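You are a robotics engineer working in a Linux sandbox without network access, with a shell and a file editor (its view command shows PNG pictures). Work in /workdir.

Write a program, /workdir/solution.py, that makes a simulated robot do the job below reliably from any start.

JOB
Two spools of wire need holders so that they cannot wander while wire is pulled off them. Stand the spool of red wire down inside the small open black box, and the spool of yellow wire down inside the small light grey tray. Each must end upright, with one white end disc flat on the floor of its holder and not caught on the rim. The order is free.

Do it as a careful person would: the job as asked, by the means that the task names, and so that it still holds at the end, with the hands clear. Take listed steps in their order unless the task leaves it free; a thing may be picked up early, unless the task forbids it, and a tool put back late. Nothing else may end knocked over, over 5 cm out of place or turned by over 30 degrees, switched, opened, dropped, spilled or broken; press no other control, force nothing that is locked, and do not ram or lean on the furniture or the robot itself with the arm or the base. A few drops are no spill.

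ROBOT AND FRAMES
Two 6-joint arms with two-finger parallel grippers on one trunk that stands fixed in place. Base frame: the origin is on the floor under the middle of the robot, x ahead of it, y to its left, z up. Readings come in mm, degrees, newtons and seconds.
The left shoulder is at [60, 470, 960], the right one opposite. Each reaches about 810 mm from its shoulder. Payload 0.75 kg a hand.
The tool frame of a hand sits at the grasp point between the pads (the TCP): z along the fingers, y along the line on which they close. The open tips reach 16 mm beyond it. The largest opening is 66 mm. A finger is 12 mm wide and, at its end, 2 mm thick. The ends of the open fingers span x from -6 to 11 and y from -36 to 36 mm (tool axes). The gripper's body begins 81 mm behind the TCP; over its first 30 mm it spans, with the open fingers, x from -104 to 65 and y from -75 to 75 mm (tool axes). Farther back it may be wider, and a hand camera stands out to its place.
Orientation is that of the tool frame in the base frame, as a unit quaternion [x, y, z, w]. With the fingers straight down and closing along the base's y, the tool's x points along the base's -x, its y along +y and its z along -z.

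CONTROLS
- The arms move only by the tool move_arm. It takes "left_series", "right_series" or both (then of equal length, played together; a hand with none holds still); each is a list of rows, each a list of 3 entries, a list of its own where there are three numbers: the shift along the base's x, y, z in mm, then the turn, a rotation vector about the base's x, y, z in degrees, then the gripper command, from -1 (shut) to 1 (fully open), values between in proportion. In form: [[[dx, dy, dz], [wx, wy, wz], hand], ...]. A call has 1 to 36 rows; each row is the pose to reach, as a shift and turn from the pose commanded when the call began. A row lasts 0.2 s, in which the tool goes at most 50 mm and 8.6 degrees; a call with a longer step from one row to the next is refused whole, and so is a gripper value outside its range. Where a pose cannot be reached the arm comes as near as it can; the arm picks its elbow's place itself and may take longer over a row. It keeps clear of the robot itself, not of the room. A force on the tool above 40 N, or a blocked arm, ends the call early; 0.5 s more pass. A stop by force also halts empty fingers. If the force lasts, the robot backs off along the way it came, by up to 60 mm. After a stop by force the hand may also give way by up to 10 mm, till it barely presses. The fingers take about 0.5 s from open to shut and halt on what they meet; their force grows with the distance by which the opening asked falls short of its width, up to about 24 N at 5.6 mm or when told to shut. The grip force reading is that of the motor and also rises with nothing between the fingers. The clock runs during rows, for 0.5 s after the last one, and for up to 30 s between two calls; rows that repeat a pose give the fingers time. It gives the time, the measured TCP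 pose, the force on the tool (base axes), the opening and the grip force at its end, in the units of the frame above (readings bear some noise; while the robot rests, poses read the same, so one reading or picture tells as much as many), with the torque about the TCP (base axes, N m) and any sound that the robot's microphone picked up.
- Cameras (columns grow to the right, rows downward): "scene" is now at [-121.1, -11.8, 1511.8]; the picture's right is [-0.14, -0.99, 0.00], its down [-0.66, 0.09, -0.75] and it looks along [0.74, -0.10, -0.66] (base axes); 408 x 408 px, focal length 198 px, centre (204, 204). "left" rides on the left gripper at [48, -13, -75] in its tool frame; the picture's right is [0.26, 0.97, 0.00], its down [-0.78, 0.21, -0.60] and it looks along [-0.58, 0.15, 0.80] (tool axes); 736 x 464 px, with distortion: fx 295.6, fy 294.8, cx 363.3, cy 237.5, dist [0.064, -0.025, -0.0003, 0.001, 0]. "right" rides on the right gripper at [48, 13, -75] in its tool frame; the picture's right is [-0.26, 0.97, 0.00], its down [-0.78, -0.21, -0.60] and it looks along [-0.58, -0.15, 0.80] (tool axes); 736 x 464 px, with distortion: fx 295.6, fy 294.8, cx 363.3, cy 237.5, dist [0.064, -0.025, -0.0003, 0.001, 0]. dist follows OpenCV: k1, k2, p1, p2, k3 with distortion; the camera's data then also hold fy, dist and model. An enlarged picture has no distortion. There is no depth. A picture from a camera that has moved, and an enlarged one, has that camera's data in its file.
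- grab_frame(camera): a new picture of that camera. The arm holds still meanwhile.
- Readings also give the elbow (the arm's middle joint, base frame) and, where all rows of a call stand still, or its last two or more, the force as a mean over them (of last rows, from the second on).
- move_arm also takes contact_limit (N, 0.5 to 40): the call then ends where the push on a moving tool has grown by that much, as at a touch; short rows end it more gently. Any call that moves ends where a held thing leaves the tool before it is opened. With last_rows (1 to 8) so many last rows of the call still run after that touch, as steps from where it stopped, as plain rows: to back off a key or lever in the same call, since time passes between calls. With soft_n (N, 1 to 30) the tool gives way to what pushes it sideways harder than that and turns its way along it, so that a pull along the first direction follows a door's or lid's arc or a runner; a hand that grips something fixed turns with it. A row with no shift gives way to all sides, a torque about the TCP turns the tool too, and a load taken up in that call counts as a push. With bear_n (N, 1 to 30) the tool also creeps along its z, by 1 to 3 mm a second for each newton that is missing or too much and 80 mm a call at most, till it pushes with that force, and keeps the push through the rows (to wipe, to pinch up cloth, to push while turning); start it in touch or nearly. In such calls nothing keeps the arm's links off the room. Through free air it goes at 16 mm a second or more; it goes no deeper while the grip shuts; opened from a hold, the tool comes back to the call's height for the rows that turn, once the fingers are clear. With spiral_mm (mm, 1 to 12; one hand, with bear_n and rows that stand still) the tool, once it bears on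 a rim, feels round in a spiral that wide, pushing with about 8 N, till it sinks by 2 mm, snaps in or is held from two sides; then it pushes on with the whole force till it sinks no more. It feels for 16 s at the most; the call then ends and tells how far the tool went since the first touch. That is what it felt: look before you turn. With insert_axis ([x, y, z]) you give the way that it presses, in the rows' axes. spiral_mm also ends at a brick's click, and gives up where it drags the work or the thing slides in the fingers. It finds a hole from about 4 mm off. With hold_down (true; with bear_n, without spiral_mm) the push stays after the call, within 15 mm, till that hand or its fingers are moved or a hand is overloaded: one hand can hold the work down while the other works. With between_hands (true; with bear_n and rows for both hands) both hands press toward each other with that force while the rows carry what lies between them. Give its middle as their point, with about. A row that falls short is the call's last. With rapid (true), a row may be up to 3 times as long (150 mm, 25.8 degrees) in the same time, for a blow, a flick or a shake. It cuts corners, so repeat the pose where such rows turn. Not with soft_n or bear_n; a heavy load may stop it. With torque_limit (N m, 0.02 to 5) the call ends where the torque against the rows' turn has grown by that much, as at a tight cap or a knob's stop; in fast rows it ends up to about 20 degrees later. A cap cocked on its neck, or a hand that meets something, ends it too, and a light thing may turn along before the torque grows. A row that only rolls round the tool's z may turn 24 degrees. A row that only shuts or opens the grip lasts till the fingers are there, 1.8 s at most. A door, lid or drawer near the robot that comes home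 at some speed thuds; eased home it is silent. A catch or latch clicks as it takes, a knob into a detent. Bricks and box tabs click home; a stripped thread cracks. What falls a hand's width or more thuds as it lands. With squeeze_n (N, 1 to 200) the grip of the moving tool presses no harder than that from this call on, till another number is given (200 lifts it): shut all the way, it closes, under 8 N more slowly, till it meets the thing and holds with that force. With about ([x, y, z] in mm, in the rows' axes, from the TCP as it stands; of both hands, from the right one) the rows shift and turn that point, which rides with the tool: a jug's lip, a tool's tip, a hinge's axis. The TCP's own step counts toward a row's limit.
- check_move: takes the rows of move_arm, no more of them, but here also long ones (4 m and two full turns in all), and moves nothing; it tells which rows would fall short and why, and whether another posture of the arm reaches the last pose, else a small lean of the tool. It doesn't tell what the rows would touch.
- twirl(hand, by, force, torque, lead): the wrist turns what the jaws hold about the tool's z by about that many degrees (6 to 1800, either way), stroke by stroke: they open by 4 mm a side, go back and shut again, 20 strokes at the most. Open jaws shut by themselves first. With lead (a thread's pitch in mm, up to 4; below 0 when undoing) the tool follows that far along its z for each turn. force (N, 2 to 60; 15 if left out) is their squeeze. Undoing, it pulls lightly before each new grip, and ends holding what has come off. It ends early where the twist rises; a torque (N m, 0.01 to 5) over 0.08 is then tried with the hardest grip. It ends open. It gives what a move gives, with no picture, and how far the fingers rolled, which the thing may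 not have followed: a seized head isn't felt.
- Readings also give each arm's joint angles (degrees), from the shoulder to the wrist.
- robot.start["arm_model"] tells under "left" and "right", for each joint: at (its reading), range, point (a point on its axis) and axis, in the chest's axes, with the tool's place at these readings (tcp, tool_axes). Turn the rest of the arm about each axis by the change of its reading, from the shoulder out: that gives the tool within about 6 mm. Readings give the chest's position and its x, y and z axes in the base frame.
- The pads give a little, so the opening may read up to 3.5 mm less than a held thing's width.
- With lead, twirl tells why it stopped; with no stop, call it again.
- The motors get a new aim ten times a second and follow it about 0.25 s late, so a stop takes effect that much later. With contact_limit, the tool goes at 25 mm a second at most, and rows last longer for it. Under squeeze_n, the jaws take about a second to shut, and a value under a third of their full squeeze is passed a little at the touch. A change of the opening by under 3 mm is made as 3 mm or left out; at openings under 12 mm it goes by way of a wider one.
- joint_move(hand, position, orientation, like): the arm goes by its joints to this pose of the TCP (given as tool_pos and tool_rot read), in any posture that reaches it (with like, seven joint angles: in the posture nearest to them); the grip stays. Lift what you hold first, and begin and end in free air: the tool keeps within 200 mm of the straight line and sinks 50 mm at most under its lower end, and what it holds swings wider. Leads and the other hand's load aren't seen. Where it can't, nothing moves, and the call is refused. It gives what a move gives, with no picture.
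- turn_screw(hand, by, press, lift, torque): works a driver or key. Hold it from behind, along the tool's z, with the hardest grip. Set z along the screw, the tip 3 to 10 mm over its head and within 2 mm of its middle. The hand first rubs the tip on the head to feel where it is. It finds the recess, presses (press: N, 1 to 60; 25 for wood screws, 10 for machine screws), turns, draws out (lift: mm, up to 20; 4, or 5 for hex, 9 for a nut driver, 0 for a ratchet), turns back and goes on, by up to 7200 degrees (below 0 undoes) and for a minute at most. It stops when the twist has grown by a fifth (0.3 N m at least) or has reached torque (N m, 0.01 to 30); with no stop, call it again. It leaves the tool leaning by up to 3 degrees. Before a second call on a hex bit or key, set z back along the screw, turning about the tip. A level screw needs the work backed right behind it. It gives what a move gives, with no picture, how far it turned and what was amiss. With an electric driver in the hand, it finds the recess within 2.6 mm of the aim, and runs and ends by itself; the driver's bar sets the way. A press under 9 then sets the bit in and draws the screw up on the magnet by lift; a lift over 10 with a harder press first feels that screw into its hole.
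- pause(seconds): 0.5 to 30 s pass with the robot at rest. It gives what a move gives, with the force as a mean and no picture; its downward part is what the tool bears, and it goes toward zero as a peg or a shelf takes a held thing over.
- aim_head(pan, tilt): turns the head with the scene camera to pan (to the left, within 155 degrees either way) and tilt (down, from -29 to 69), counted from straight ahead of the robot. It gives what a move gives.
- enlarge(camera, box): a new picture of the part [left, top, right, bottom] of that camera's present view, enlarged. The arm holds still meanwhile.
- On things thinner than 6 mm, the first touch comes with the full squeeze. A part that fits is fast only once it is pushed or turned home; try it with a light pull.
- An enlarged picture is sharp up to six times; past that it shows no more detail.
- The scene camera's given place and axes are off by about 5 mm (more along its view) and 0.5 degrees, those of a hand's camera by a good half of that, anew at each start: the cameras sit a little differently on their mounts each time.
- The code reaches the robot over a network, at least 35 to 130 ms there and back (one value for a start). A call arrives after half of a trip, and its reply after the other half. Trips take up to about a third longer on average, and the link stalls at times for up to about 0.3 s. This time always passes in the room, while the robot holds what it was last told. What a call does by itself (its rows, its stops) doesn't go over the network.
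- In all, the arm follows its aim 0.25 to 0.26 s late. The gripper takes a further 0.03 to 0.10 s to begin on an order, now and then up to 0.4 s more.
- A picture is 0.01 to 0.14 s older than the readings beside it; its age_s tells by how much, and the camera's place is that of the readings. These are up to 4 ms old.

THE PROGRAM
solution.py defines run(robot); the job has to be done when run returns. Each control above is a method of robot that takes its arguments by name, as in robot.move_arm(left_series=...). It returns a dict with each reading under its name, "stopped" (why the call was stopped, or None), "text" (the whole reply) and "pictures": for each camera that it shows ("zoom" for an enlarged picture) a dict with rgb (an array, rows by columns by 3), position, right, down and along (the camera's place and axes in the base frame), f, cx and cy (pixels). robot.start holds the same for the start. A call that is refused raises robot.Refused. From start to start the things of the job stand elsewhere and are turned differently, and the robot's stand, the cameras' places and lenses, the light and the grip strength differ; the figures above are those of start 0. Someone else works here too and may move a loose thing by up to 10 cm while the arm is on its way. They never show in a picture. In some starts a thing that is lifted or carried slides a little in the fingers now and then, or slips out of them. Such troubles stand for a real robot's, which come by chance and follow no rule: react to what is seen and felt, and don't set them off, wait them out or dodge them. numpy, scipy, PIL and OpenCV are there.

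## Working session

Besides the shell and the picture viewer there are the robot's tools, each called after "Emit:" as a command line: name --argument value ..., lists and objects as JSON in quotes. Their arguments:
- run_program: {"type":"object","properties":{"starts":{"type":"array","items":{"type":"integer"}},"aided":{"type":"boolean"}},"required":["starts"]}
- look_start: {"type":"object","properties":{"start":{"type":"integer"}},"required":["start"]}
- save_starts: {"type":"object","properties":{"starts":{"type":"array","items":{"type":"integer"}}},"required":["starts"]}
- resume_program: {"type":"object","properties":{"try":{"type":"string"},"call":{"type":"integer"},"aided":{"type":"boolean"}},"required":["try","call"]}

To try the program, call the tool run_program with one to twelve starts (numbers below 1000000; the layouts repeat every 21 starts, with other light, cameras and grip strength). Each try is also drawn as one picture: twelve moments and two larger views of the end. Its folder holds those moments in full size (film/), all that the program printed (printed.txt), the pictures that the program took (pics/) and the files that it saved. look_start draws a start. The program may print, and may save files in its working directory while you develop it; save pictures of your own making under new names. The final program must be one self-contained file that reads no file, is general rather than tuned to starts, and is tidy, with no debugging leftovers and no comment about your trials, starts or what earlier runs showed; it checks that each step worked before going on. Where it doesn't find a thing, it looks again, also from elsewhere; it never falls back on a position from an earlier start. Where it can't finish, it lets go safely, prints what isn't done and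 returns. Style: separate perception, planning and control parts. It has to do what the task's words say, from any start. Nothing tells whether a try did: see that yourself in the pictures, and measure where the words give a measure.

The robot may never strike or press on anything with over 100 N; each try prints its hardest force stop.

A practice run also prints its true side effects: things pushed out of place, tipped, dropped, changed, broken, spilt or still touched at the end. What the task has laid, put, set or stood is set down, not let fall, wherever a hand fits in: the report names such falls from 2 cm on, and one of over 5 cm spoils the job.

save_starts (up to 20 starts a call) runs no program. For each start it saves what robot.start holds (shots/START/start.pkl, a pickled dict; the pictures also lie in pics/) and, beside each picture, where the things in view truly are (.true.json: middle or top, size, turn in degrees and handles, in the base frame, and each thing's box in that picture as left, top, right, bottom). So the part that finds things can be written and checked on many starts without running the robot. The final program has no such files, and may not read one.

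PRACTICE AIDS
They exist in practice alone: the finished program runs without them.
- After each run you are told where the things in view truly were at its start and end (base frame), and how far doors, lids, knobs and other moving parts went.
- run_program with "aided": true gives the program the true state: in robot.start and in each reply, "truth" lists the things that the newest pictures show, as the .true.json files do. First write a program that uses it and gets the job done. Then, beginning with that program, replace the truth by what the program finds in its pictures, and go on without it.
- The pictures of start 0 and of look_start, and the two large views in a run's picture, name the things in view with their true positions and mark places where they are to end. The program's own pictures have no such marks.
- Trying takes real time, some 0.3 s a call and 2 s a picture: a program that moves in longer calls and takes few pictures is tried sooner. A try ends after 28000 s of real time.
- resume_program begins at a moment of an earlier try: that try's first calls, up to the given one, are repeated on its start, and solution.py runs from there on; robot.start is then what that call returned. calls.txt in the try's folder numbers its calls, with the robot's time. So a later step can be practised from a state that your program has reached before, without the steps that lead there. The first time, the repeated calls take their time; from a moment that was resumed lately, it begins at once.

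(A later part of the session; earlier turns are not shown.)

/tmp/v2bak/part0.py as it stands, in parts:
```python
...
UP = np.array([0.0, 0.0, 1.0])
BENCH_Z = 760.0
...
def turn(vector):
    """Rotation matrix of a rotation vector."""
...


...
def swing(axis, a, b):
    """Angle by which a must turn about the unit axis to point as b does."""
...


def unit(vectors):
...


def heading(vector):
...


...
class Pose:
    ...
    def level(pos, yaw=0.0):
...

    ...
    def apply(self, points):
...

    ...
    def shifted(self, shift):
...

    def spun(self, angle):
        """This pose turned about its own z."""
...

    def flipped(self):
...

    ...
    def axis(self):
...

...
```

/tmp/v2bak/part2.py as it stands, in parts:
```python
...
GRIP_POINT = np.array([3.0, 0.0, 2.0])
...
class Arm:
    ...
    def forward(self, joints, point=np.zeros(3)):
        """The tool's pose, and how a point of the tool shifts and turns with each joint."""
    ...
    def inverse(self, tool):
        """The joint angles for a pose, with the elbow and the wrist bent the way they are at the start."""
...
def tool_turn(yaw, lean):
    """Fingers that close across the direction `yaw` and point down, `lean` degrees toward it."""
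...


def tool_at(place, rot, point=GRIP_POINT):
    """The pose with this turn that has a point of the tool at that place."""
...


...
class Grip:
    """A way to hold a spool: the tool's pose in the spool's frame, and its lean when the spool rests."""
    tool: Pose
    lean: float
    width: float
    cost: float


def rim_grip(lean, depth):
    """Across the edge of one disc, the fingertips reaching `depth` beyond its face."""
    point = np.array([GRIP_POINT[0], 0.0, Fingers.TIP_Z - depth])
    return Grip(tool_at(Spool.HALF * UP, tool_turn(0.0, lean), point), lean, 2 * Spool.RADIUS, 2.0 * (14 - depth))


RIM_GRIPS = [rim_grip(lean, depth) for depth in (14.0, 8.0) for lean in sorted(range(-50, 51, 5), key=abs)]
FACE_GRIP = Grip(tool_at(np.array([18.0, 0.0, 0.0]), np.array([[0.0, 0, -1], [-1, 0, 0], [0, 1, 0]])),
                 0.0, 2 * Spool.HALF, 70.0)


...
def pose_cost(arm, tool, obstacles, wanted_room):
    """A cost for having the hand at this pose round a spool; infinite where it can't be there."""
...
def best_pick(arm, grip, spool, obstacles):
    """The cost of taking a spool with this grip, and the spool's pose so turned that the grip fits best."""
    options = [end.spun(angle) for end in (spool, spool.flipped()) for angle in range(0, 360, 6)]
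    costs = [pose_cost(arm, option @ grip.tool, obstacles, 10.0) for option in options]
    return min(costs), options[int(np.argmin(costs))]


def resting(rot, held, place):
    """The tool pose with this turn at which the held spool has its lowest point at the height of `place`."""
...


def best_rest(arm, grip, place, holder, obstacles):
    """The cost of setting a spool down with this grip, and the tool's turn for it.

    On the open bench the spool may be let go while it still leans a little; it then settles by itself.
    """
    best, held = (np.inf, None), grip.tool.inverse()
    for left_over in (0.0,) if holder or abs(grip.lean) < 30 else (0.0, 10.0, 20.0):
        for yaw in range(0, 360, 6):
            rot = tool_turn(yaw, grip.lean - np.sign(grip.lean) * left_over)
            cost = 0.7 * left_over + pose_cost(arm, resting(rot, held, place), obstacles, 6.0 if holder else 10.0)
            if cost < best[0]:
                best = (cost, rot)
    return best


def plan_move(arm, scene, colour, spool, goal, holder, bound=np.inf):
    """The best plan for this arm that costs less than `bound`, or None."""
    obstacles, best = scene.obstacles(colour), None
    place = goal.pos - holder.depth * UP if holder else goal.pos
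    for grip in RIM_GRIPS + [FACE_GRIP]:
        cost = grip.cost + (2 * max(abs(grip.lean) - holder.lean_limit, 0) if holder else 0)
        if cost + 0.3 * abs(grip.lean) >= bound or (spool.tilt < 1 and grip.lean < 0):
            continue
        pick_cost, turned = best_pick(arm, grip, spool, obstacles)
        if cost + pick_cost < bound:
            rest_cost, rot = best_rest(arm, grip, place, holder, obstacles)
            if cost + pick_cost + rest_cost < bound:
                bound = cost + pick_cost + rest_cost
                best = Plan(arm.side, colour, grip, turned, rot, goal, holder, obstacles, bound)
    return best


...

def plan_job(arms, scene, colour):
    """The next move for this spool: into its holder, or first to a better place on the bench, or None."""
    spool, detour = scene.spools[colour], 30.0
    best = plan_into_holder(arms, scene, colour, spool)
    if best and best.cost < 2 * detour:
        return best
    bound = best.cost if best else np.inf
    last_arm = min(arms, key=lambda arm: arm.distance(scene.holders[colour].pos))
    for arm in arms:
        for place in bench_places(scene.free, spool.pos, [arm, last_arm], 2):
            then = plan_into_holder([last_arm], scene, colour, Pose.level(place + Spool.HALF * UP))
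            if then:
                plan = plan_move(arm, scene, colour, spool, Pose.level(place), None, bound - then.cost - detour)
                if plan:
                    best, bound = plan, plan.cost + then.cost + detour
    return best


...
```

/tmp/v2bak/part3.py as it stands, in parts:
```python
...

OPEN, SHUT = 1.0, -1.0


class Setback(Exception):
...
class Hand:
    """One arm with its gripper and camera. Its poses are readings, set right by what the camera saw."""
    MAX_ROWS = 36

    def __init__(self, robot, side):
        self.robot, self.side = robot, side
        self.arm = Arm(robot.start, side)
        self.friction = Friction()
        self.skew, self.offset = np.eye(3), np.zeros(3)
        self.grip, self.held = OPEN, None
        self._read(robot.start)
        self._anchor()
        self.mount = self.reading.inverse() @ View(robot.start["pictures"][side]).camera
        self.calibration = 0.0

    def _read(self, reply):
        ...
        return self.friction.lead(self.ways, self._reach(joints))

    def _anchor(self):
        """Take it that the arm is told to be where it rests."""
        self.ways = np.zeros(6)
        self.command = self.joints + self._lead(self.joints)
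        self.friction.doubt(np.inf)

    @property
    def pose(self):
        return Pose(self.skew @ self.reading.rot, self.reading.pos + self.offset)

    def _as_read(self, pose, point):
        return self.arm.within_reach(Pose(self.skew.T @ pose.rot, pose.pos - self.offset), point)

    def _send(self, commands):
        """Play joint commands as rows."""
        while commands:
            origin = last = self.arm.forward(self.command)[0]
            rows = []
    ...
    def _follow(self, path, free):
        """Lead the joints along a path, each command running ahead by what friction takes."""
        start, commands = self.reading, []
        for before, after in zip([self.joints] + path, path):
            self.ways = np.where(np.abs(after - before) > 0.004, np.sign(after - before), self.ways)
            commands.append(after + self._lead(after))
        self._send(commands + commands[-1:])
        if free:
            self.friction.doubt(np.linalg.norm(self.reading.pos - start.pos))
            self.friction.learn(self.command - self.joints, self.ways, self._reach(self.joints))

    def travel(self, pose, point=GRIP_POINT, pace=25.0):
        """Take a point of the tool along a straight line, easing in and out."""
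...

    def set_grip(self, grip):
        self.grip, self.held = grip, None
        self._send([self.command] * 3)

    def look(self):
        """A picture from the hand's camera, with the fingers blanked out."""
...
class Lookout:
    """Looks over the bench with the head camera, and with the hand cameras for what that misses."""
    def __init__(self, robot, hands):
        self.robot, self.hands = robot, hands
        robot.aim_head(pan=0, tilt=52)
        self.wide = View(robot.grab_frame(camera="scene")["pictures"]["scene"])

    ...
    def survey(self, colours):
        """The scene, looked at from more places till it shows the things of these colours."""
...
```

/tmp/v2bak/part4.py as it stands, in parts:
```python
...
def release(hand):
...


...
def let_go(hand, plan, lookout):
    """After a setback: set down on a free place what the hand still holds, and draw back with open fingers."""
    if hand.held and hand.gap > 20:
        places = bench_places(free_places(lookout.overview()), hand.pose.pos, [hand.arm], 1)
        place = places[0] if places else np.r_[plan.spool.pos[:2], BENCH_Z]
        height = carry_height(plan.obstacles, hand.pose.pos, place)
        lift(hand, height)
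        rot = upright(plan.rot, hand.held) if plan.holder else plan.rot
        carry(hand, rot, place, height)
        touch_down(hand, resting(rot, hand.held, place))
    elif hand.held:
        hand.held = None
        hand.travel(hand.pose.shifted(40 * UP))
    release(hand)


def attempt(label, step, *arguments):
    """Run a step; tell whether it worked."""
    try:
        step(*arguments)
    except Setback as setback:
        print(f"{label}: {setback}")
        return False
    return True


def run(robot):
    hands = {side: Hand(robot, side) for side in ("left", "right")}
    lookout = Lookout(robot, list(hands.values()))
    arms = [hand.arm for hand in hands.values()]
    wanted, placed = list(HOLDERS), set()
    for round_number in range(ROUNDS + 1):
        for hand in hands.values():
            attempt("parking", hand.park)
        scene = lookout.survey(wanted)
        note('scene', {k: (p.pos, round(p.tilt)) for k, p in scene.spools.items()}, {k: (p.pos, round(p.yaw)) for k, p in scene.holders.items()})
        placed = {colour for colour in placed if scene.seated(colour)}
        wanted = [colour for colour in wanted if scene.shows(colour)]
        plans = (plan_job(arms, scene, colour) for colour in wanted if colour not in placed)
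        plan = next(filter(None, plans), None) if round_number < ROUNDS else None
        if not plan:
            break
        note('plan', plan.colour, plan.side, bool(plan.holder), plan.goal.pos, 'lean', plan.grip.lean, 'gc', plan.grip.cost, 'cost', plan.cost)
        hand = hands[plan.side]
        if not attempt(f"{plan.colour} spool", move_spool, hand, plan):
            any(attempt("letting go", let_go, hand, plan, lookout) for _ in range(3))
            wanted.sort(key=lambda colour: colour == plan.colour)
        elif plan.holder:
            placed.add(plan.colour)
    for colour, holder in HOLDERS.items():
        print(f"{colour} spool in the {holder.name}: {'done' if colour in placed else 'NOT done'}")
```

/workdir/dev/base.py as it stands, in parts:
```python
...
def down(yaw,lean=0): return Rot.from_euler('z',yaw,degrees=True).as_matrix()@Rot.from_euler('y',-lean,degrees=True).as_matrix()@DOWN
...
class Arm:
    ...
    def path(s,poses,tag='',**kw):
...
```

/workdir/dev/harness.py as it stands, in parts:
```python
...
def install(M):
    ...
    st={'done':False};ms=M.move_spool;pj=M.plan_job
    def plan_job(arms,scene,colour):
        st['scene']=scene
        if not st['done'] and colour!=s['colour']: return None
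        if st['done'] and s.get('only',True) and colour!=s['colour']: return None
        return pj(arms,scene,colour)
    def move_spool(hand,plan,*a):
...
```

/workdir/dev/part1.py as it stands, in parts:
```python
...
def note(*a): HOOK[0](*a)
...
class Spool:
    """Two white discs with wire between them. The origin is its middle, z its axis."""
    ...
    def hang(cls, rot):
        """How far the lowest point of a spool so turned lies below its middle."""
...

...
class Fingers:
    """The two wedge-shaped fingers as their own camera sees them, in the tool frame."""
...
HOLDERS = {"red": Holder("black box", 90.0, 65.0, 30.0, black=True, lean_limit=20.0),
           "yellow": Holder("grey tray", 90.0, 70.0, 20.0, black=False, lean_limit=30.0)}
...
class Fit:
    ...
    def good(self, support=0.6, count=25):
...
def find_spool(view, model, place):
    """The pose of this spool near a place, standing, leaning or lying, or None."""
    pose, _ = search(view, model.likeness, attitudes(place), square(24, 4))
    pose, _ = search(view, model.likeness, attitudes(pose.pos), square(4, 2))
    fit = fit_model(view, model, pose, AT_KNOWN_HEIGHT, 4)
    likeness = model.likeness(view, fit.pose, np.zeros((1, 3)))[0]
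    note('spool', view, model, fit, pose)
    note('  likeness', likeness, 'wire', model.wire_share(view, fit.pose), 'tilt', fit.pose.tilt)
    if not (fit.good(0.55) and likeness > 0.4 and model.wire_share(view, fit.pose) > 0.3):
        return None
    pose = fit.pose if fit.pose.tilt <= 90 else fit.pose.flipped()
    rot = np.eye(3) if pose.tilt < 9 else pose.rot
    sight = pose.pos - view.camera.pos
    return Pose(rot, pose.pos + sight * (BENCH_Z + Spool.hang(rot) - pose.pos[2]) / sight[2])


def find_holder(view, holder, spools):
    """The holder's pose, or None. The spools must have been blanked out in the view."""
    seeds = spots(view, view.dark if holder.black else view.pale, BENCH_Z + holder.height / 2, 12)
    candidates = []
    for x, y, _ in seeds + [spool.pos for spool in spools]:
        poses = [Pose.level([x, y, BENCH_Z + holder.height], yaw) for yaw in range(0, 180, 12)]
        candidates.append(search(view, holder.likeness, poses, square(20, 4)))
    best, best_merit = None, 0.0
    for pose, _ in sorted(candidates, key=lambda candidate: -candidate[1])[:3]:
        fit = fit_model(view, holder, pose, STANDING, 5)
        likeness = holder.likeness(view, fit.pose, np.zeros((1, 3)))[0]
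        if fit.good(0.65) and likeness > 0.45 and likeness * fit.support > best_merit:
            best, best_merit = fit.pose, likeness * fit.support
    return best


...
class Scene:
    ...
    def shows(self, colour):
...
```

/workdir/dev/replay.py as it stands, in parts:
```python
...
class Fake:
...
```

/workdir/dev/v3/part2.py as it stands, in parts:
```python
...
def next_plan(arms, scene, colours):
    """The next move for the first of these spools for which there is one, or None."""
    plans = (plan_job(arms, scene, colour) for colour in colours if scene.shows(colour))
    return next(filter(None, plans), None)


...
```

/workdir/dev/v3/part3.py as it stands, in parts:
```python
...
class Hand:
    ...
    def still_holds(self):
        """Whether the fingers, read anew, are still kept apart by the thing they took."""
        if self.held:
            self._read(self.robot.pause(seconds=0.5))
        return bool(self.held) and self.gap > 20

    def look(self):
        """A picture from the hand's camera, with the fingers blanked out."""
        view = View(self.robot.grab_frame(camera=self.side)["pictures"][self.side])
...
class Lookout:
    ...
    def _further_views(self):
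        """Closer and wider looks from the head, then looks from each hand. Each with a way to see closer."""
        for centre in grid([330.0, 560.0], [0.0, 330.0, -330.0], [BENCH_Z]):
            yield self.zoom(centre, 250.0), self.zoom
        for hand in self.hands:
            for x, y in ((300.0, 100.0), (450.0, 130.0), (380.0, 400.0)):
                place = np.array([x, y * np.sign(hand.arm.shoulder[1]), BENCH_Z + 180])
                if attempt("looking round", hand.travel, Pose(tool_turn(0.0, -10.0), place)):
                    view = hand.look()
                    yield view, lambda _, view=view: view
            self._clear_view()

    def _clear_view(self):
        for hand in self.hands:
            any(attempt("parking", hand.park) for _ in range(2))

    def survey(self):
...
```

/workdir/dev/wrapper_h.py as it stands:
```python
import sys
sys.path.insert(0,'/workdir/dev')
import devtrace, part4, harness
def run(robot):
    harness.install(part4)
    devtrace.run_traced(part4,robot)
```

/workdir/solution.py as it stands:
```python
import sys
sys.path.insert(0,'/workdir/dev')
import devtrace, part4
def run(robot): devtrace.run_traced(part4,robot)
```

```bash
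cd /workdir/dev; python3 - <<'EOF'
def sub(f,*pairs):
    s=open(f).read()
    for a,b in pairs:
        assert s.count(a)==1,(f,a,s.count(a))
        s=s.replace(a,b)
    open(f,'w').write(s)
sub('part1.py',
('''    if not (fit.good(0.55) and likeness > 0.4 and''','''    if not (fit.good(0.5) and likeness > 0.4 and'''),
('''def find_holder(view, holder, spools):''','''def head_first(spool, last):
    """The pose with its axis toward the end that was on top, judged from the spool's last known pose.

    Both ends look alike, but a standing spool tips over head first, away from where it was.
    """
    away = (spool.pos - last.pos) * [1, 1, 0] * last.axis[2]
    return spool if spool.tilt < 9 or spool.axis @ (away + 25 * last.axis) > 0 else spool.flipped()


def find_holder(view, holder, spools):'''))
sub('part2.py',
('''    """A way to hold a spool: the tool's pose in the spool's frame, and its lean when the spool rests."""
    tool: Pose
    lean: float
    width: float
    cost: float
''','''    """A way to hold a spool: the tool's pose in the spool's frame, and its lean when the spool is set down."""
    tool: Pose
    lean: float
    width: float
    cost: float
    stands: bool
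'''),
('''    """Across the edge of one disc, the fingertips reaching `depth` beyond its face."""
    point = np.array([GRIP_POINT[0], 0.0, Fingers.TIP_Z - depth])
    return Grip(tool_at(Spool.HALF * UP, tool_turn(0.0, lean), point), lean, 2 * Spool.RADIUS, 2.0 * (14 - depth))


RIM_GRIPS = [rim_grip(lean, depth) for depth in (14.0, 8.0) for lean in sorted(range(-50, 51, 5), key=abs)]
FACE_GRIP = Grip(tool_at(np.array([18.0, 0.0, 0.0]), np.array([[0.0, 0, -1], [-1, 0, 0], [0, 1, 0]])),
                 0.0, 2 * Spool.HALF, 70.0)
''','''    """Across the top disc, the fingertips reaching `depth` beyond its face, to stand the spool."""
    point = np.array([GRIP_POINT[0], 0.0, Fingers.TIP_Z - depth])
    tool = tool_at(Spool.HALF * UP, tool_turn(0.0, lean), point)
    return Grip(tool, lean, 2 * Spool.RADIUS, cost=2.0 * (14 - depth), stands=True)


def face_grip(way):
    """On the faces of both discs, to lay a fallen spool where it can be stood up."""
    tool = tool_at(np.array([18.0, 0.0, 0.0]), np.array([[0.0, 0, -1], [-way, 0, 0], [0, way, 0]]))
    return Grip(tool, 0.0, 2 * Spool.HALF, cost=70.0, stands=False)


def foot_grip(lean, depth):
    """Across the bottom disc, to lay an overturned spool on its side."""
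    grip = rim_grip(lean, depth)
    tool = Pose.level(np.zeros(3)).flipped() @ grip.tool
    return Grip(tool, lean - 90 * np.sign(lean), grip.width, cost=grip.cost + 90, stands=False)


GRIPS = ([rim_grip(lean, depth) for depth in (14.0, 8.0) for lean in sorted(range(-50, 51, 5), key=abs)]
         + [face_grip(way) for way in (1, -1)]
         + [foot_grip(lean, depth) for depth in (14.0, 8.0) for lean in (40, -40, 50, -50)])
'''),
('''    options = [end.spun(angle) for end in (spool, spool.flipped()) for angle in range(0, 360, 6)]''',
'''    options = [spool.spun(angle) for angle in range(0, 360, 6)]'''),
('''    On the open bench the spool may be let go while it still leans a little; it then settles by itself.
    """
    best, held = (np.inf, None), grip.tool.inverse()
    for left_over in (0.0,) if holder or abs(grip.lean) < 30 else (0.0, 10.0, 20.0):
        for yaw in range(0, 360, 6):
            rot = tool_turn(yaw, grip.lean - np.sign(grip.lean) * left_over)
            cost = 0.7 * left_over + pose_cost(arm, resting(rot, held, place), obstacles, 6.0 if holder else 10.0)
''','''    On the open bench the spool may be let go while it still leans a little; it then settles by itself.
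    A lying spool is easiest to stand up with its top pointing aslant toward the arm.
    """
    best, held = (np.inf, None), grip.tool.inverse()
    for left_over in (0.0, 10.0, 20.0) if grip.stands and abs(grip.lean) >= 30 and not holder else (0.0,):
        for yaw in range(0, 360, 6):
            rot = tool_turn(yaw, grip.lean - np.sign(grip.lean) * left_over)
            cost = 0.7 * left_over + pose_cost(arm, resting(rot, held, place), obstacles, 6.0 if holder else 10.0)
            if not grip.stands:
                cost += abs(abs(swing(UP, rot @ held.axis, arm.shoulder - place)) - 60)
'''),
('''    for grip in RIM_GRIPS + [FACE_GRIP]:
        cost = grip.cost + (2 * max(abs(grip.lean) - holder.lean_limit, 0) if holder else 0)
        if cost + 0.3 * abs(grip.lean) >= bound or (spool.tilt < 1 and grip.lean < 0):
            continue
''','''    for grip in GRIPS:
        cost = grip.cost + (2 * max(abs(grip.lean) - holder.lean_limit, 0) if holder else 0)
        if cost + 0.3 * abs(grip.lean) >= bound or (spool.tilt < 1 and grip.lean < 0):
            continue
'''),
('''def plan_job(arms, scene, colour):
    """The next move for this spool: into its holder, or first to a better place on the bench, or None."""
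    spool, detour = scene.spools[colour], 30.0
''','''def plan_job(arms, scene, colour, spool):
    """The next move for this spool: into its holder, or first to a better place on the bench, or None."""
    detour = 30.0
'''),
('''    """The next move for the first of these spools for which there is one, or None."""
    plans = (plan_job(arms, scene, colour) for colour in colours if scene.shows(colour))
    return next(filter(None, plans), None)
''','''    """The next move for the first of these spools for which there is one, or None. Either end up will do at need."""
    plans = (plan_job(arms, scene, colour, spool) for colour in filter(scene.shows, colours)
             for spool in (scene.spools[colour], scene.spools[colour].flipped()))
    return next(filter(None, plans), None)
'''))
sub('part3.py',
('''def attempt(label, step, *arguments):
    """Run a step; tell whether it worked."""
    try:
        step(*arguments)
    except Setback as setback:
        print(f"{label}: {setback}")
        return False
    return True
''','''def attempt(label, step, *arguments, tries=1):
    """Run a step; tell whether it worked."""
    for _ in range(tries):
        try:
            step(*arguments)
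            return True
        except Setback as setback:
            print(f"{label}: {setback}")
    return False
'''),
('''    """One arm with its gripper and camera. Its poses are readings, set right by what the camera saw."""''',
'''    """One arm with its gripper and camera. Its poses are readings, set right by what the camera saw.

    `held` is the pose of a held thing in the tool frame, `parted` the pose at which the last one left the fingers.
    """'''),
('''        self.grip, self.held = OPEN, None
        self._read(robot.start)
''','''        self.grip, self.held, self.parted = OPEN, None, None
        self._read(robot.start)
        self.path = [self.joints]
'''),
('''    @property
    def pose(self):
        return Pose(self.skew @ self.reading.rot, self.reading.pos + self.offset)
''','''    def _set_right(self, reading):
        return Pose(self.skew @ reading.rot, reading.pos + self.offset)

    @property
    def pose(self):
        return self._set_right(self.reading)

    def _pose_before_stop(self):
        """Where the hand was on its last path shortly before it came to rest."""
        poses = [self.arm.forward(joints)[0] for joints in self.path]
        now = np.argmin([np.linalg.norm(pose.pos - self.reading.pos) for pose in poses])
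        return self._set_right(poses[max(now - 2, 0)])
'''),
('''        start, commands = self.reading, []
        for before, after in zip([self.joints] + path, path):
''','''        start, self.path, commands = self.reading, [self.joints] + path, []
        for before, after in zip(self.path, path):
'''),
('''    def set_grip(self, grip):
        self.grip, self.held = grip, None
''','''    def set_grip(self, grip):
        if self.held:
            self.parted = self.pose @ self.held
        self.grip, self.held = grip, None
'''),
('''            self._read(self.robot.pause(seconds=0.5))
        return bool(self.held) and self.gap > 20
''','''            self._read(self.robot.pause(seconds=0.5))
            if self.gap < EMPTY_GAP:
                self.parted, self.held = self._pose_before_stop() @ self.held, None
        return bool(self.held)
'''),
('''OPEN, SHUT = 1.0, -1.0
''','''OPEN, SHUT = 1.0, -1.0
EMPTY_GAP = 20.0
'''),
('''        self.robot, self.hands = robot, hands
''','''        self.robot, self.hands, self.last_known = robot, hands, {}
'''),
('''            any(attempt("parking", hand.park) for _ in range(2))
''','''            attempt("parking", hand.park, tries=2)
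'''),
('''        self._clear_view()
        return scene
''','''        self._clear_view()
        for colour, pose in scene.spools.items():
            scene.spools[colour] = self.last_known[colour] = head_first(pose, self.last_known.get(colour, pose))
        return scene
'''))
sub('part4.py',
('''    elif hand.held:
        hand.held = None
        hand.travel(hand.pose.shifted(40 * UP))
    release(hand)

''','''    elif hand.gap < EMPTY_GAP:
        hand.travel(hand.pose.shifted(40 * UP))
    release(hand)


def carry_out(hand, plan, lookout):
    """Make a planned move and end with the hand free. Tells whether it worked."""
    hand.parted = None
    worked = attempt(f"{plan.colour} spool", move_spool, hand, plan)
    if not worked:
        attempt("letting go", let_go, hand, plan, lookout, tries=3)
    if hand.parted:
        lookout.last_known[plan.colour] = hand.parted
        note('parted', hand.parted.pos, hand.parted.axis)
    return worked

'''),
('''            hand = hands[plan.side]
            if not attempt(f"{plan.colour} spool", move_spool, hand, plan):
                any(attempt("letting go", let_go, hand, plan, lookout) for _ in range(3))
''','''            if not carry_out(hands[plan.side], plan, lookout):
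'''),
('''{k: (p.pos, round(p.tilt)) for k, p in scene.spools.items()}''','''{k: (p.pos, round(p.tilt), round(heading(p.axis))) for k, p in scene.spools.items()}'''))
s=open('harness.py').read()
s=s.replace('def plan_job(arms,scene,colour):','def plan_job(arms,scene,colour,spool):').replace('return pj(arms,scene,colour)','return pj(arms,scene,colour,spool)')
open('harness.py','w').write(s)
EOF
cat > t15.py <<'EOF'
"""plan sequences for fallen spools, with ideal moves"""
import sys,pickle,time
sys.path.insert(0,'/workdir/dev')
from part4 import *
import replay
np.set_printoptions(precision=0,suppress=True)
run=sys.argv[1]
f=replay.Fake(run);hands={s:Hand(f,s) for s in('left','right')};arms=[h.arm for h in hands.values()]
scene=Lookout(f,list(hands.values())).survey()
rng=np.random.default_rng(1)
for colour in HOLDERS:
  h=scene.holders[colour];H=HOLDERS[colour]
  for label,off,tilt in (('in y',[0,11],90),('in -y',[0,-11],90),('in x',[20,0],90),('in -x',[-20,0],90),('out',[0,90],90),('out',[0,-90],90),('out',[100,0],90),('out',[-100,0],90),('over',[19,0],140),('over',[-19,0],140)):
    d=unit(h.rot@np.r_[off,0.]);rot=turn(np.cross(UP,d)*tilt);p=h.apply(np.r_[off,0.]);p[2]=BENCH_Z+Spool.hang(rot)+(label!='out')*2
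    sp=Pose(rot,p);seq=[];t=time.time()
    for k in range(5):
        scene.spools[colour]=sp;plan=next_plan(arms,scene,[colour])
        if not plan: seq.append('NONE');break
        g=plan.grip;flip=plan.spool.axis@sp.axis<0
        seq.append(f"{plan.side[0]}:{'rim' if g.stands else 'face' if g.width<50 else 'foot'}{g.lean:.0f}/{plan.cost:.0f}{' FLIPPED' if flip else ''}")
        if plan.holder: break
        held=g.tool.inverse();sp=resting(plan.rot,held,plan.goal.pos)@held
        if g.stands: sp=Pose.level(plan.goal.pos+19*UP)
    print(colour,label,off,seq,'%.1fs'%((time.time()-t)/len(seq)))
  scene.spools[colour]=Pose.level(h.pos-9*UP)
EOF
python3 t15.py 015_start48
```

```text
red in y [0, 11] ['l:face0/85', 'l:rim-50/51', 'l:rim0/0'] 0.7s
red in -y [0, -11] ['l:face0/85', 'l:rim-50/51', 'l:rim0/0'] 0.7s
red in x [20, 0] ['l:face0/78', 'l:rim-50/51', 'l:rim0/0'] 0.8s
red in -x [-20, 0] ['l:face0/79', 'l:rim-50/51', 'l:rim0/0'] 0.7s
red out [0, 90] ['l:rim-50/57', 'l:rim0/0'] 0.5s
red out [0, -90] ['l:face0/84', 'l:rim-50/51', 'l:rim0/0'] 0.7s
red out [100, 0] ['l:rim-50/51', 'l:rim0/0'] 0.7s
red out [-100, 0] ['l:face0/77', 'l:rim-50/51', 'l:rim0/0'] 0.7s
red over [19, 0] ['l:foot40/135', 'l:rim-50/51', 'l:rim0/0'] 0.8s
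red over [-19, 0] ['l:foot40/134', 'l:rim-50/51', 'l:rim0/0'] 0.8s
yellow in y [0, 11] ['r:face0/77', 'r:rim-50/51', 'r:rim0/0'] 0.9s
yellow in -y [0, -11] ['r:face0/75', 'r:rim-50/65', 'r:rim0/0'] 0.6s
yellow in x [20, 0] ['r:face0/77', 'l:rim-50/44', 'r:rim10/7'] 1.0s
yellow in -x [-20, 0] ['r:face0/78', 'r:rim-50/65', 'r:rim0/0'] 0.6s
yellow out [0, 90] ['r:rim-50/51', 'r:rim0/0'] 0.6s
yellow out [0, -90] ['r:rim-50/77', 'r:rim0/0'] 0.4s
yellow out [100, 0] ['l:rim-50/60', 'r:rim10/7'] 0.7s
yellow out [-100, 0] ['r:rim-50/53', 'r:rim0/0'] 0.5s
yellow over [19, 0] ['r:foot40/121', 'r:rim-50/63', 'r:rim0/0'] 0.6s
yellow over [-19, 0] ['r:foot40/128', 'r:rim-50/63', 'r:rim0/0'] 0.6s
```

```bash
cd /workdir/dev; cat > scen.json <<'EOF'
{"90":{"colour":"red","off":[0,14]},"85":{"colour":"red","off":[30,0]},"87":{"colour":"red","off":[-50,10]},"88":{"colour":"yellow","off":[0,20]},"93":{"colour":"red","off":[0,-12]},"92":{"colour":"red","off":[5,-38]}}
EOF
cp wrapper_h.py ../solution.py
```

```text
(no output)
```

Emit:
run_program --starts '[90]' --aided true

```text
start 90: the program ran to its end; ended at 128 s after 81 calls; force stops 0; side effects: none; picture: runs/016_start90/film.png
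truly, at the start (base frame, mm): red wire spool middle [334.0, 41.0, 779.0], turned 4.0 degrees; antistatic box top [429.0, 115.0, 762.0], turned 68.0 degrees; yellow wire spool middle [252.0, -48.0, 779.0], turned 149.0 degrees; offcut tray top [376.0, -198.0, 762.0], turned 75.0 degrees; offcut tray middle [376.0, -198.0, 770.0], turned 75.0 degrees; antistatic box middle [429.0, 115.0, 775.0], turned 68.0 degrees; antistatic brush middle [570.0, -115.0, 773.0], turned -15.0 degrees; antistatic box lid middle [560.0, -230.0, 764.0], turned -90.0 degrees; index card middle [525.0, 285.0, 760.0], turned -90.0 degrees; flux remover spray trigger middle [694.0, -96.0, 940.0], turned to -0.0 degrees (shut 0.0, open 20.0); green wire spool middle [615.0, 20.0, 779.0], turned -90.0 degrees; ink pad middle [640.0, 185.0, 768.0], turned -90.0 degrees; flux remover spray middle [705.0, -125.0, 872.0], turned -70.0 degrees; cable offcut middle [393.0, 430.0, 762.0], turned -90.0 degrees; cable offcut middle [423.0, 430.0, 762.0], turned -90.0 degrees; rubber stamp middle [640.0, 300.0, 799.0], turned -90.0 degrees
truly, at the end (base frame, mm): red wire spool middle [431.0, 113.0, 781.0], turned -47.0 degrees; antistatic box top [430.0, 115.0, 762.0], turned 69.0 degrees; yellow wire spool middle [252.0, -48.0, 779.0], turned 149.0 degrees; offcut tray top [376.0, -198.0, 762.0], turned 75.0 degrees; offcut tray middle [376.0, -198.0, 770.0], turned 75.0 degrees; index card middle [525.0, 285.0, 760.0], turned -90.0 degrees; antistatic box middle [430.0, 115.0, 775.0], turned 69.0 degrees; antistatic box lid middle [560.0, -230.0, 764.0], turned -90.0 degrees
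truly, parts that move: flux remover spray trigger turns from 0 (shut) to 20 (open) degrees: -0 at the start, -0 to -0 on the way, -0 at the end
{'colour': 'red', 'off': [0, 14]}
red spool: HARNESS drop
red spool in the black box: done
yellow spool in the grey tray: NOT done
```

```bash
cd /workdir/dev; grep -E "TRUTH|\] plan|\] scene|parted" ../runs/016_start90/log.txt | sed -e 's/array//g' -e 's/  */ /g' | cut -c1-170
```

```text
[5 9.1] TRUTH [('redool', [334.0, 41.0, 779.0], 0, 4.0), ('yelool', [252.0, -48.0, 779.0], 0, 149.0), ('offray', [376.0, -198.0, 770.0], 0, 75.0), ('antbox', [429.0, 115.
[7 9.1] scene {'red': (([329.7, 40.5, 779. ]), 0, 0), 'yellow': (([248.6, -48.1, 779. ]), 0, 0)} {'red': (([423. , 113.5, 790. ]), 68), 'yellow': (([ 371.2, -197. , 780. 
[7 9.1] plan red left True [423. 113.5 790. ] lean 0 gc 0.0 cost 0.35
[25 39.5] parted [415.6 116.1 826.9] [ 0. -0. 1.]
[27 43.5] TRUTH [('redool', [423.0, 118.0, 795.0], 47, 24.0), ('yelool', [252.0, -48.0, 779.0], 0, 149.0), ('offray', [376.0, -198.0, 770.0], 0, 75.0), ('antbox', [430.0,
[29 43.5] scene {'red': (([418.3, 117.1, 793.3]), 46, -21), 'yellow': (([248.6, -48.1, 779. ]), 0, 0)} {'red': (([425. , 112.7, 790. ]), 69), 'yellow': (([ 371.1, -197. ,
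[29 43.5] plan red left False [314. 152. 760.] lean 35 gc 0.0 cost 28.73
[48 80.8] parted [315.3 150.1 788.2] [ 0.2 -0.3 0.9]
[50 84.2] TRUTH [('redool', [320.0, 155.0, 779.0], 0, -47.0), ('yelool', [252.0, -48.0, 779.0], 0, 149.0), ('offray', [376.0, -198.0, 770.0], 0, 75.0), ('antbox', [430.0,
[52 84.2] scene {'red': (([316.1, 153.9, 779. ]), 0, 0), 'yellow': (([248.5, -48.2, 779. ]), 0, 0)} {'red': (([424.3, 113.1, 790. ]), 69), 'yellow': (([ 371.2, -197. , 78
[52 84.2] plan red left True [424.3 113.1 790. ] lean 0 gc 0.0 cost 0.39
[74 117.5] parted [429.9 110.8 781. ] [-0. 0. 1.]
[76 122.5] TRUTH [('redool', [431.0, 113.0, 781.0], 0, -47.0), ('yelool', [252.0, -48.0, 779.0], 0, 149.0), ('offray', [376.0, -198.0, 770.0], 0, 75.0), ('antbox', [430.0
[78 122.5] scene {'red': (([427.1, 112.6, 779. ]), 0, 0), 'yellow': (([248.6, -48.1, 779. ]), 0, 0)} {'red': (([424.4, 112.9, 790. ]), 68), 'yellow': (([ 371.2, -197. , 7
[79 122.5] TRUTH [('redool', [431.0, 113.0, 781.0], 0, -47.0), ('yelool', [252.0, -48.0, 779.0], 0, 149.0), ('offray', [376.0, -198.0, 770.0], 0, 75.0), ('antbox', [430.0
[81 122.5] scene {'red': (([427.1, 112.6, 779. ]), 0, 0), 'yellow': (([248.6, -48.2, 779. ]), 0, 0)} {'red': (([424.4, 112.9, 790. ]), 68), 'yellow': (([ 371.2, -197.1, 7
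```

Emit:
run_program --starts '[85,87,88,93,92]' --aided true

```text
start 85: the program ran to its end; ended at 204 s after 126 calls; force stops 0; side effects: none; picture: runs/017_start85/film.png
truly, at the start (base frame, mm): red wire spool middle [348.0, 184.0, 779.0], turned -88.0 degrees; antistatic box top [510.0, 219.0, 762.0], turned 27.0 degrees; yellow wire spool middle [323.0, -40.0, 779.0], turned 57.0 degrees; offcut tray top [487.0, -85.0, 762.0], turned 76.0 degrees; antistatic box middle [510.0, 219.0, 775.0], turned 27.0 degrees; offcut tray middle [487.0, -85.0, 770.0], turned 76.0 degrees; index card middle [575.0, 335.0, 760.0], turned -90.0 degrees; cable offcut middle [443.0, 480.0, 762.0], turned -90.0 degrees; cable offcut middle [473.0, 480.0, 762.0], turned -90.0 degrees; cable offcut middle [503.0, 480.0, 762.0], turned -90.0 degrees; ink pad middle [690.0, 235.0, 768.0], turned -90.0 degrees; rubber stamp middle [690.0, 350.0, 799.0], turned -90.0 degrees; antistatic brush middle [620.0, -65.0, 773.0], turned -15.0 degrees; antistatic box lid middle [610.0, -180.0, 764.0], turned -90.0 degrees; green wire spool middle [665.0, 70.0, 779.0], turned -90.0 degrees; flux remover spray trigger middle [745.0, -46.0, 940.0], turned to -0.0 degrees (shut 0.0, open 20.0)
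truly, at the end (base frame, mm): red wire spool middle [509.0, 220.0, 781.0], turned -130.0 degrees; antistatic box top [509.0, 221.0, 762.0], turned 28.0 degrees; yellow wire spool middle [323.0, -40.0, 779.0], turned 57.0 degrees; offcut tray top [487.0, -85.0, 762.0], turned 76.0 degrees; antistatic box middle [509.0, 221.0, 775.0], turned 28.0 degrees; index card middle [575.0, 335.0, 760.0], turned -90.0 degrees
truly, parts that move: flux remover spray trigger turns from 0 (shut) to 20 (open) degrees: -0 at the start, -0 to -0 on the way, -0 at the end
{'colour': 'red', 'off': [30, 0]}
red spool: the spool is not to be seen where it was
red spool: HARNESS drop
red spool in the black box: done
yellow spool in the grey tray: NOT done

start 87: the program ran to its end; ended at 52 s after 32 calls; force stops 0; side effects: spool red tipped; picture: runs/017_start87/film.png
truly, at the start (base frame, mm): red wire spool middle [351.0, 206.0, 779.0], turned 8.0 degrees; antistatic box top [474.0, 152.0, 762.0], turned -34.0 degrees; yellow wire spool middle [322.0, -32.0, 779.0], turned -76.0 degrees; offcut tray top [417.0, -138.0, 762.0], turned 16.0 degrees; antistatic box middle [474.0, 152.0, 775.0], turned -34.0 degrees; index card middle [525.0, 335.0, 760.0], turned -90.0 degrees; offcut tray middle [417.0, -138.0, 770.0], turned 16.0 degrees; cable offcut middle [393.0, 480.0, 762.0], turned -90.0 degrees; cable offcut middle [423.0, 480.0, 762.0], turned -90.0 degrees; cable offcut middle [453.0, 480.0, 762.0], turned -90.0 degrees; ink pad middle [640.0, 235.0, 768.0], turned -90.0 degrees; rubber stamp middle [640.0, 350.0, 799.0], turned -90.0 degrees; green wire spool middle [615.0, 70.0, 779.0], turned -90.0 degrees; antistatic brush middle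 [570.0, -65.0, 773.0], turned -15.0 degrees; antistatic box lid middle [560.0, -180.0, 764.0], turned -90.0 degrees; flux remover spray trigger middle [695.0, -46.0, 940.0], turned to -0.0 degrees (shut 0.0, open 20.0)
truly, at the end (base frame, mm): red wire spool middle [562.0, 87.0, 788.0], turned -124.0 degrees; antistatic box top [474.0, 152.0, 762.0], turned -33.0 degrees; yellow wire spool middle [322.0, -32.0, 779.0], turned -76.0 degrees; offcut tray top [417.0, -138.0, 762.0], turned 16.0 degrees; index card middle [525.0, 335.0, 760.0], turned -90.0 degrees; offcut tray middle [417.0, -138.0, 770.0], turned 16.0 degrees; antistatic box middle [474.0, 152.0, 775.0], turned -33.0 degrees; antistatic box lid middle [560.0, -180.0, 764.0], turned -90.0 degrees; rubber stamp middle [640.0, 350.0, 799.0], turned -90.0 degrees
truly, parts that move: flux remover spray trigger turns from 0 (shut) to 20 (open) degrees: -0 at the start, -0 to -0 on the way, -0 at the end
{'colour': 'red', 'off': [-50, 10]}
red spool: HARNESS drop
red spool in the black box: NOT done
yellow spool in the grey tray: NOT done

start 88: the program ran to its end; ended at 469 s after 207 calls; force stops 0; side effects: spool yellow tipped; picture: runs/017_start88/film.png
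truly, at the start (base frame, mm): red wire spool middle [358.0, 163.0, 779.0], turned -74.0 degrees; antistatic box top [364.0, 45.0, 762.0], turned 23.0 degrees; yellow wire spool middle [314.0, -173.0, 779.0], turned -38.0 degrees; offcut tray top [444.0, -82.0, 762.0], turned 1.0 degrees; offcut tray middle [444.0, -82.0, 770.0], turned 1.0 degrees; antistatic box middle [364.0, 45.0, 775.0], turned 23.0 degrees; antistatic brush middle [570.0, -115.0, 773.0], turned -15.0 degrees; antistatic box lid middle [560.0, -230.0, 764.0], turned -90.0 degrees; flux remover spray trigger middle [694.0, -96.0, 940.0], turned to -0.0 degrees (shut 0.0, open 20.0); green wire spool middle [615.0, 20.0, 779.0], turned -90.0 degrees; flux remover spray middle [705.0, -125.0, 872.0], turned -70.0 degrees; index card middle [525.0, 285.0, 760.0], turned -90.0 degrees; sponge middle [685.0, -235.0, 776.0]
truly, at the end (base frame, mm): red wire spool middle [358.0, 163.0, 779.0], turned -74.0 degrees; antistatic box top [364.0, 45.0, 762.0], turned 23.0 degrees; yellow wire spool middle [432.0, -210.0, 787.0], turned 7.0 degrees; offcut tray top [446.0, -80.0, 762.0], turned 0.0 degrees; cable offcut middle [393.0, 430.0, 762.0], turned -90.0 degrees; index card middle [525.0, 285.0, 760.0], turned -90.0 degrees; antistatic box lid middle [560.0, -230.0, 764.0], turned -90.0 degrees; antistatic box middle [364.0, 45.0, 775.0], turned 23.0 degrees; offcut tray middle [446.0, -80.0, 770.0], turned 0.0 degrees
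truly, parts that move: flux remover spray trigger turns from 0 (shut) to 20 (open) degrees: -0 at the start, -0 to -0 on the way, -0 at the end
{'colour': 'yellow', 'off': [0, 20]}
yellow spool: HARNESS drop
yellow spool: the spool is not to be seen where it was
yellow spool: the spool is not to be seen where it was
yellow spool: the spool is not to be seen where it was
yellow spool: the spool is not to be seen where it was
yellow spool: the spool is not to be seen where it was
yellow spool: the spool is not to be seen where it was
yellow spool: the spool is not to be seen where it was
yellow spool: the spool is not to be seen where it was
yellow spool: the spool is not to be seen where it was
yellow spool: the spool is not to be seen where it was
yellow spool: the spool is not to be seen where it was
yellow spool: the spool is not to be seen where it was
yellow spool: the spool is not to be seen where it was
yellow spool: the spool is not to be seen where it was
red spool in the black box: NOT done
yellow spool in the grey tray: NOT done

start 93: the program ran to its end; ended at 148 s after 89 calls; force stops 0; side effects: none; picture: runs/017_start93/film.png
truly, at the start (base frame, mm): red wire spool middle [348.0, 153.0, 779.0], turned -53.0 degrees; antistatic box top [454.0, 93.0, 762.0], turned -174.0 degrees; yellow wire spool middle [412.0, -73.0, 779.0], turned -57.0 degrees; offcut tray top [487.0, -179.0, 762.0], turned 74.0 degrees; antistatic box middle [454.0, 93.0, 775.0], turned -174.0 degrees; offcut tray middle [487.0, -179.0, 770.0], turned 74.0 degrees; antistatic brush middle [620.0, -115.0, 773.0], turned -15.0 degrees; antistatic box lid middle [610.0, -230.0, 764.0], turned -90.0 degrees; index card middle [575.0, 285.0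, 760.0], turned -90.0 degrees; green wire spool middle [665.0, 20.0, 779.0], turned -90.0 degrees; flux remover spray trigger middle [744.0, -96.0, 940.0], turned to -0.0 degrees (shut 0.0, open 20.0); cable offcut middle [443.0, 430.0, 762.0], turned -90.0 degrees; ink pad middle [690.0, 185.0, 768.0], turned -90.0 degrees
truly, at the end (base frame, mm): red wire spool middle [455.0, 91.0, 781.0], turned 12.0 degrees; antistatic box top [455.0, 93.0, 762.0], turned -174.0 degrees; yellow wire spool middle [412.0, -73.0, 779.0], turned -57.0 degrees; offcut tray top [487.0, -179.0, 762.0], turned 74.0 degrees; offcut tray middle [487.0, -179.0, 770.0], turned 74.0 degrees; index card middle [575.0, 285.0, 760.0], turned -90.0 degrees; antistatic box middle [455.0, 93.0, 775.0], turned -174.0 degrees
truly, parts that move: flux remover spray trigger turns from 0 (shut) to 20 (open) degrees: -0 at the start, -0 to -0 on the way, -0 at the end
{'colour': 'red', 'off': [0, -12]}
red spool: the spool is not to be seen where it was
red spool: HARNESS drop
red spool in the black box: done
yellow spool in the grey tray: NOT done

start 92: the program ran to its end; ended at 166 s after 101 calls; force stops 0; side effects: none; picture: runs/017_start92/film.png
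truly, at the start (base frame, mm): red wire spool middle [392.0, 75.0, 779.0], turned 107.0 degrees; antistatic box top [543.0, 173.0, 762.0], turned -1.0 degrees; yellow wire spool middle [388.0, -79.0, 779.0], turned -140.0 degrees; offcut tray top [504.0, -32.0, 762.0], turned 79.0 degrees; antistatic box middle [543.0, 173.0, 775.0], turned -1.0 degrees; offcut tray middle [504.0, -32.0, 770.0], turned 79.0 degrees; index card middle [575.0, 335.0, 760.0], turned -90.0 degrees; green wire spool middle [665.0, 70.0, 779.0], turned -90.0 degrees; ink pad middle [690.0, 235.0, 768.0], turned -90.0 degrees; cable offcut middle [443.0, 480.0, 762.0], turned -90.0 degrees; antistatic box lid middle [610.0, -180.0, 764.0], turned -90.0 degrees; antistatic brush middle [620.0, -65.0, 773.0], turned -15.0 degrees; rubber stamp middle [690.0, 350.0, 799.0], turned -90.0 degrees; flux remover spray trigger middle [745.0, -46.0, 940.0], turned to -0.0 degrees (shut 0.0, open 20.0)
truly, at the end (base frame, mm): red wire spool middle [543.0, 175.0, 781.0], turned -78.0 degrees; antistatic box top [543.0, 175.0, 762.0], turned -1.0 degrees; yellow wire spool middle [388.0, -79.0, 779.0], turned -140.0 degrees; offcut tray top [504.0, -32.0, 762.0], turned 79.0 degrees; index card middle [575.0, 335.0, 760.0], turned -90.0 degrees; antistatic box middle [543.0, 175.0, 775.0], turned -1.0 degrees
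truly, parts that move: flux remover spray trigger turns from 0 (shut) to 20 (open) degrees: -0 at the start, -0 to -0 on the way, -0 at the end
{'colour': 'red', 'off': [5, -38]}
red spool: HARNESS drop
red spool in the black box: done
yellow spool in the grey tray: NOT done
```

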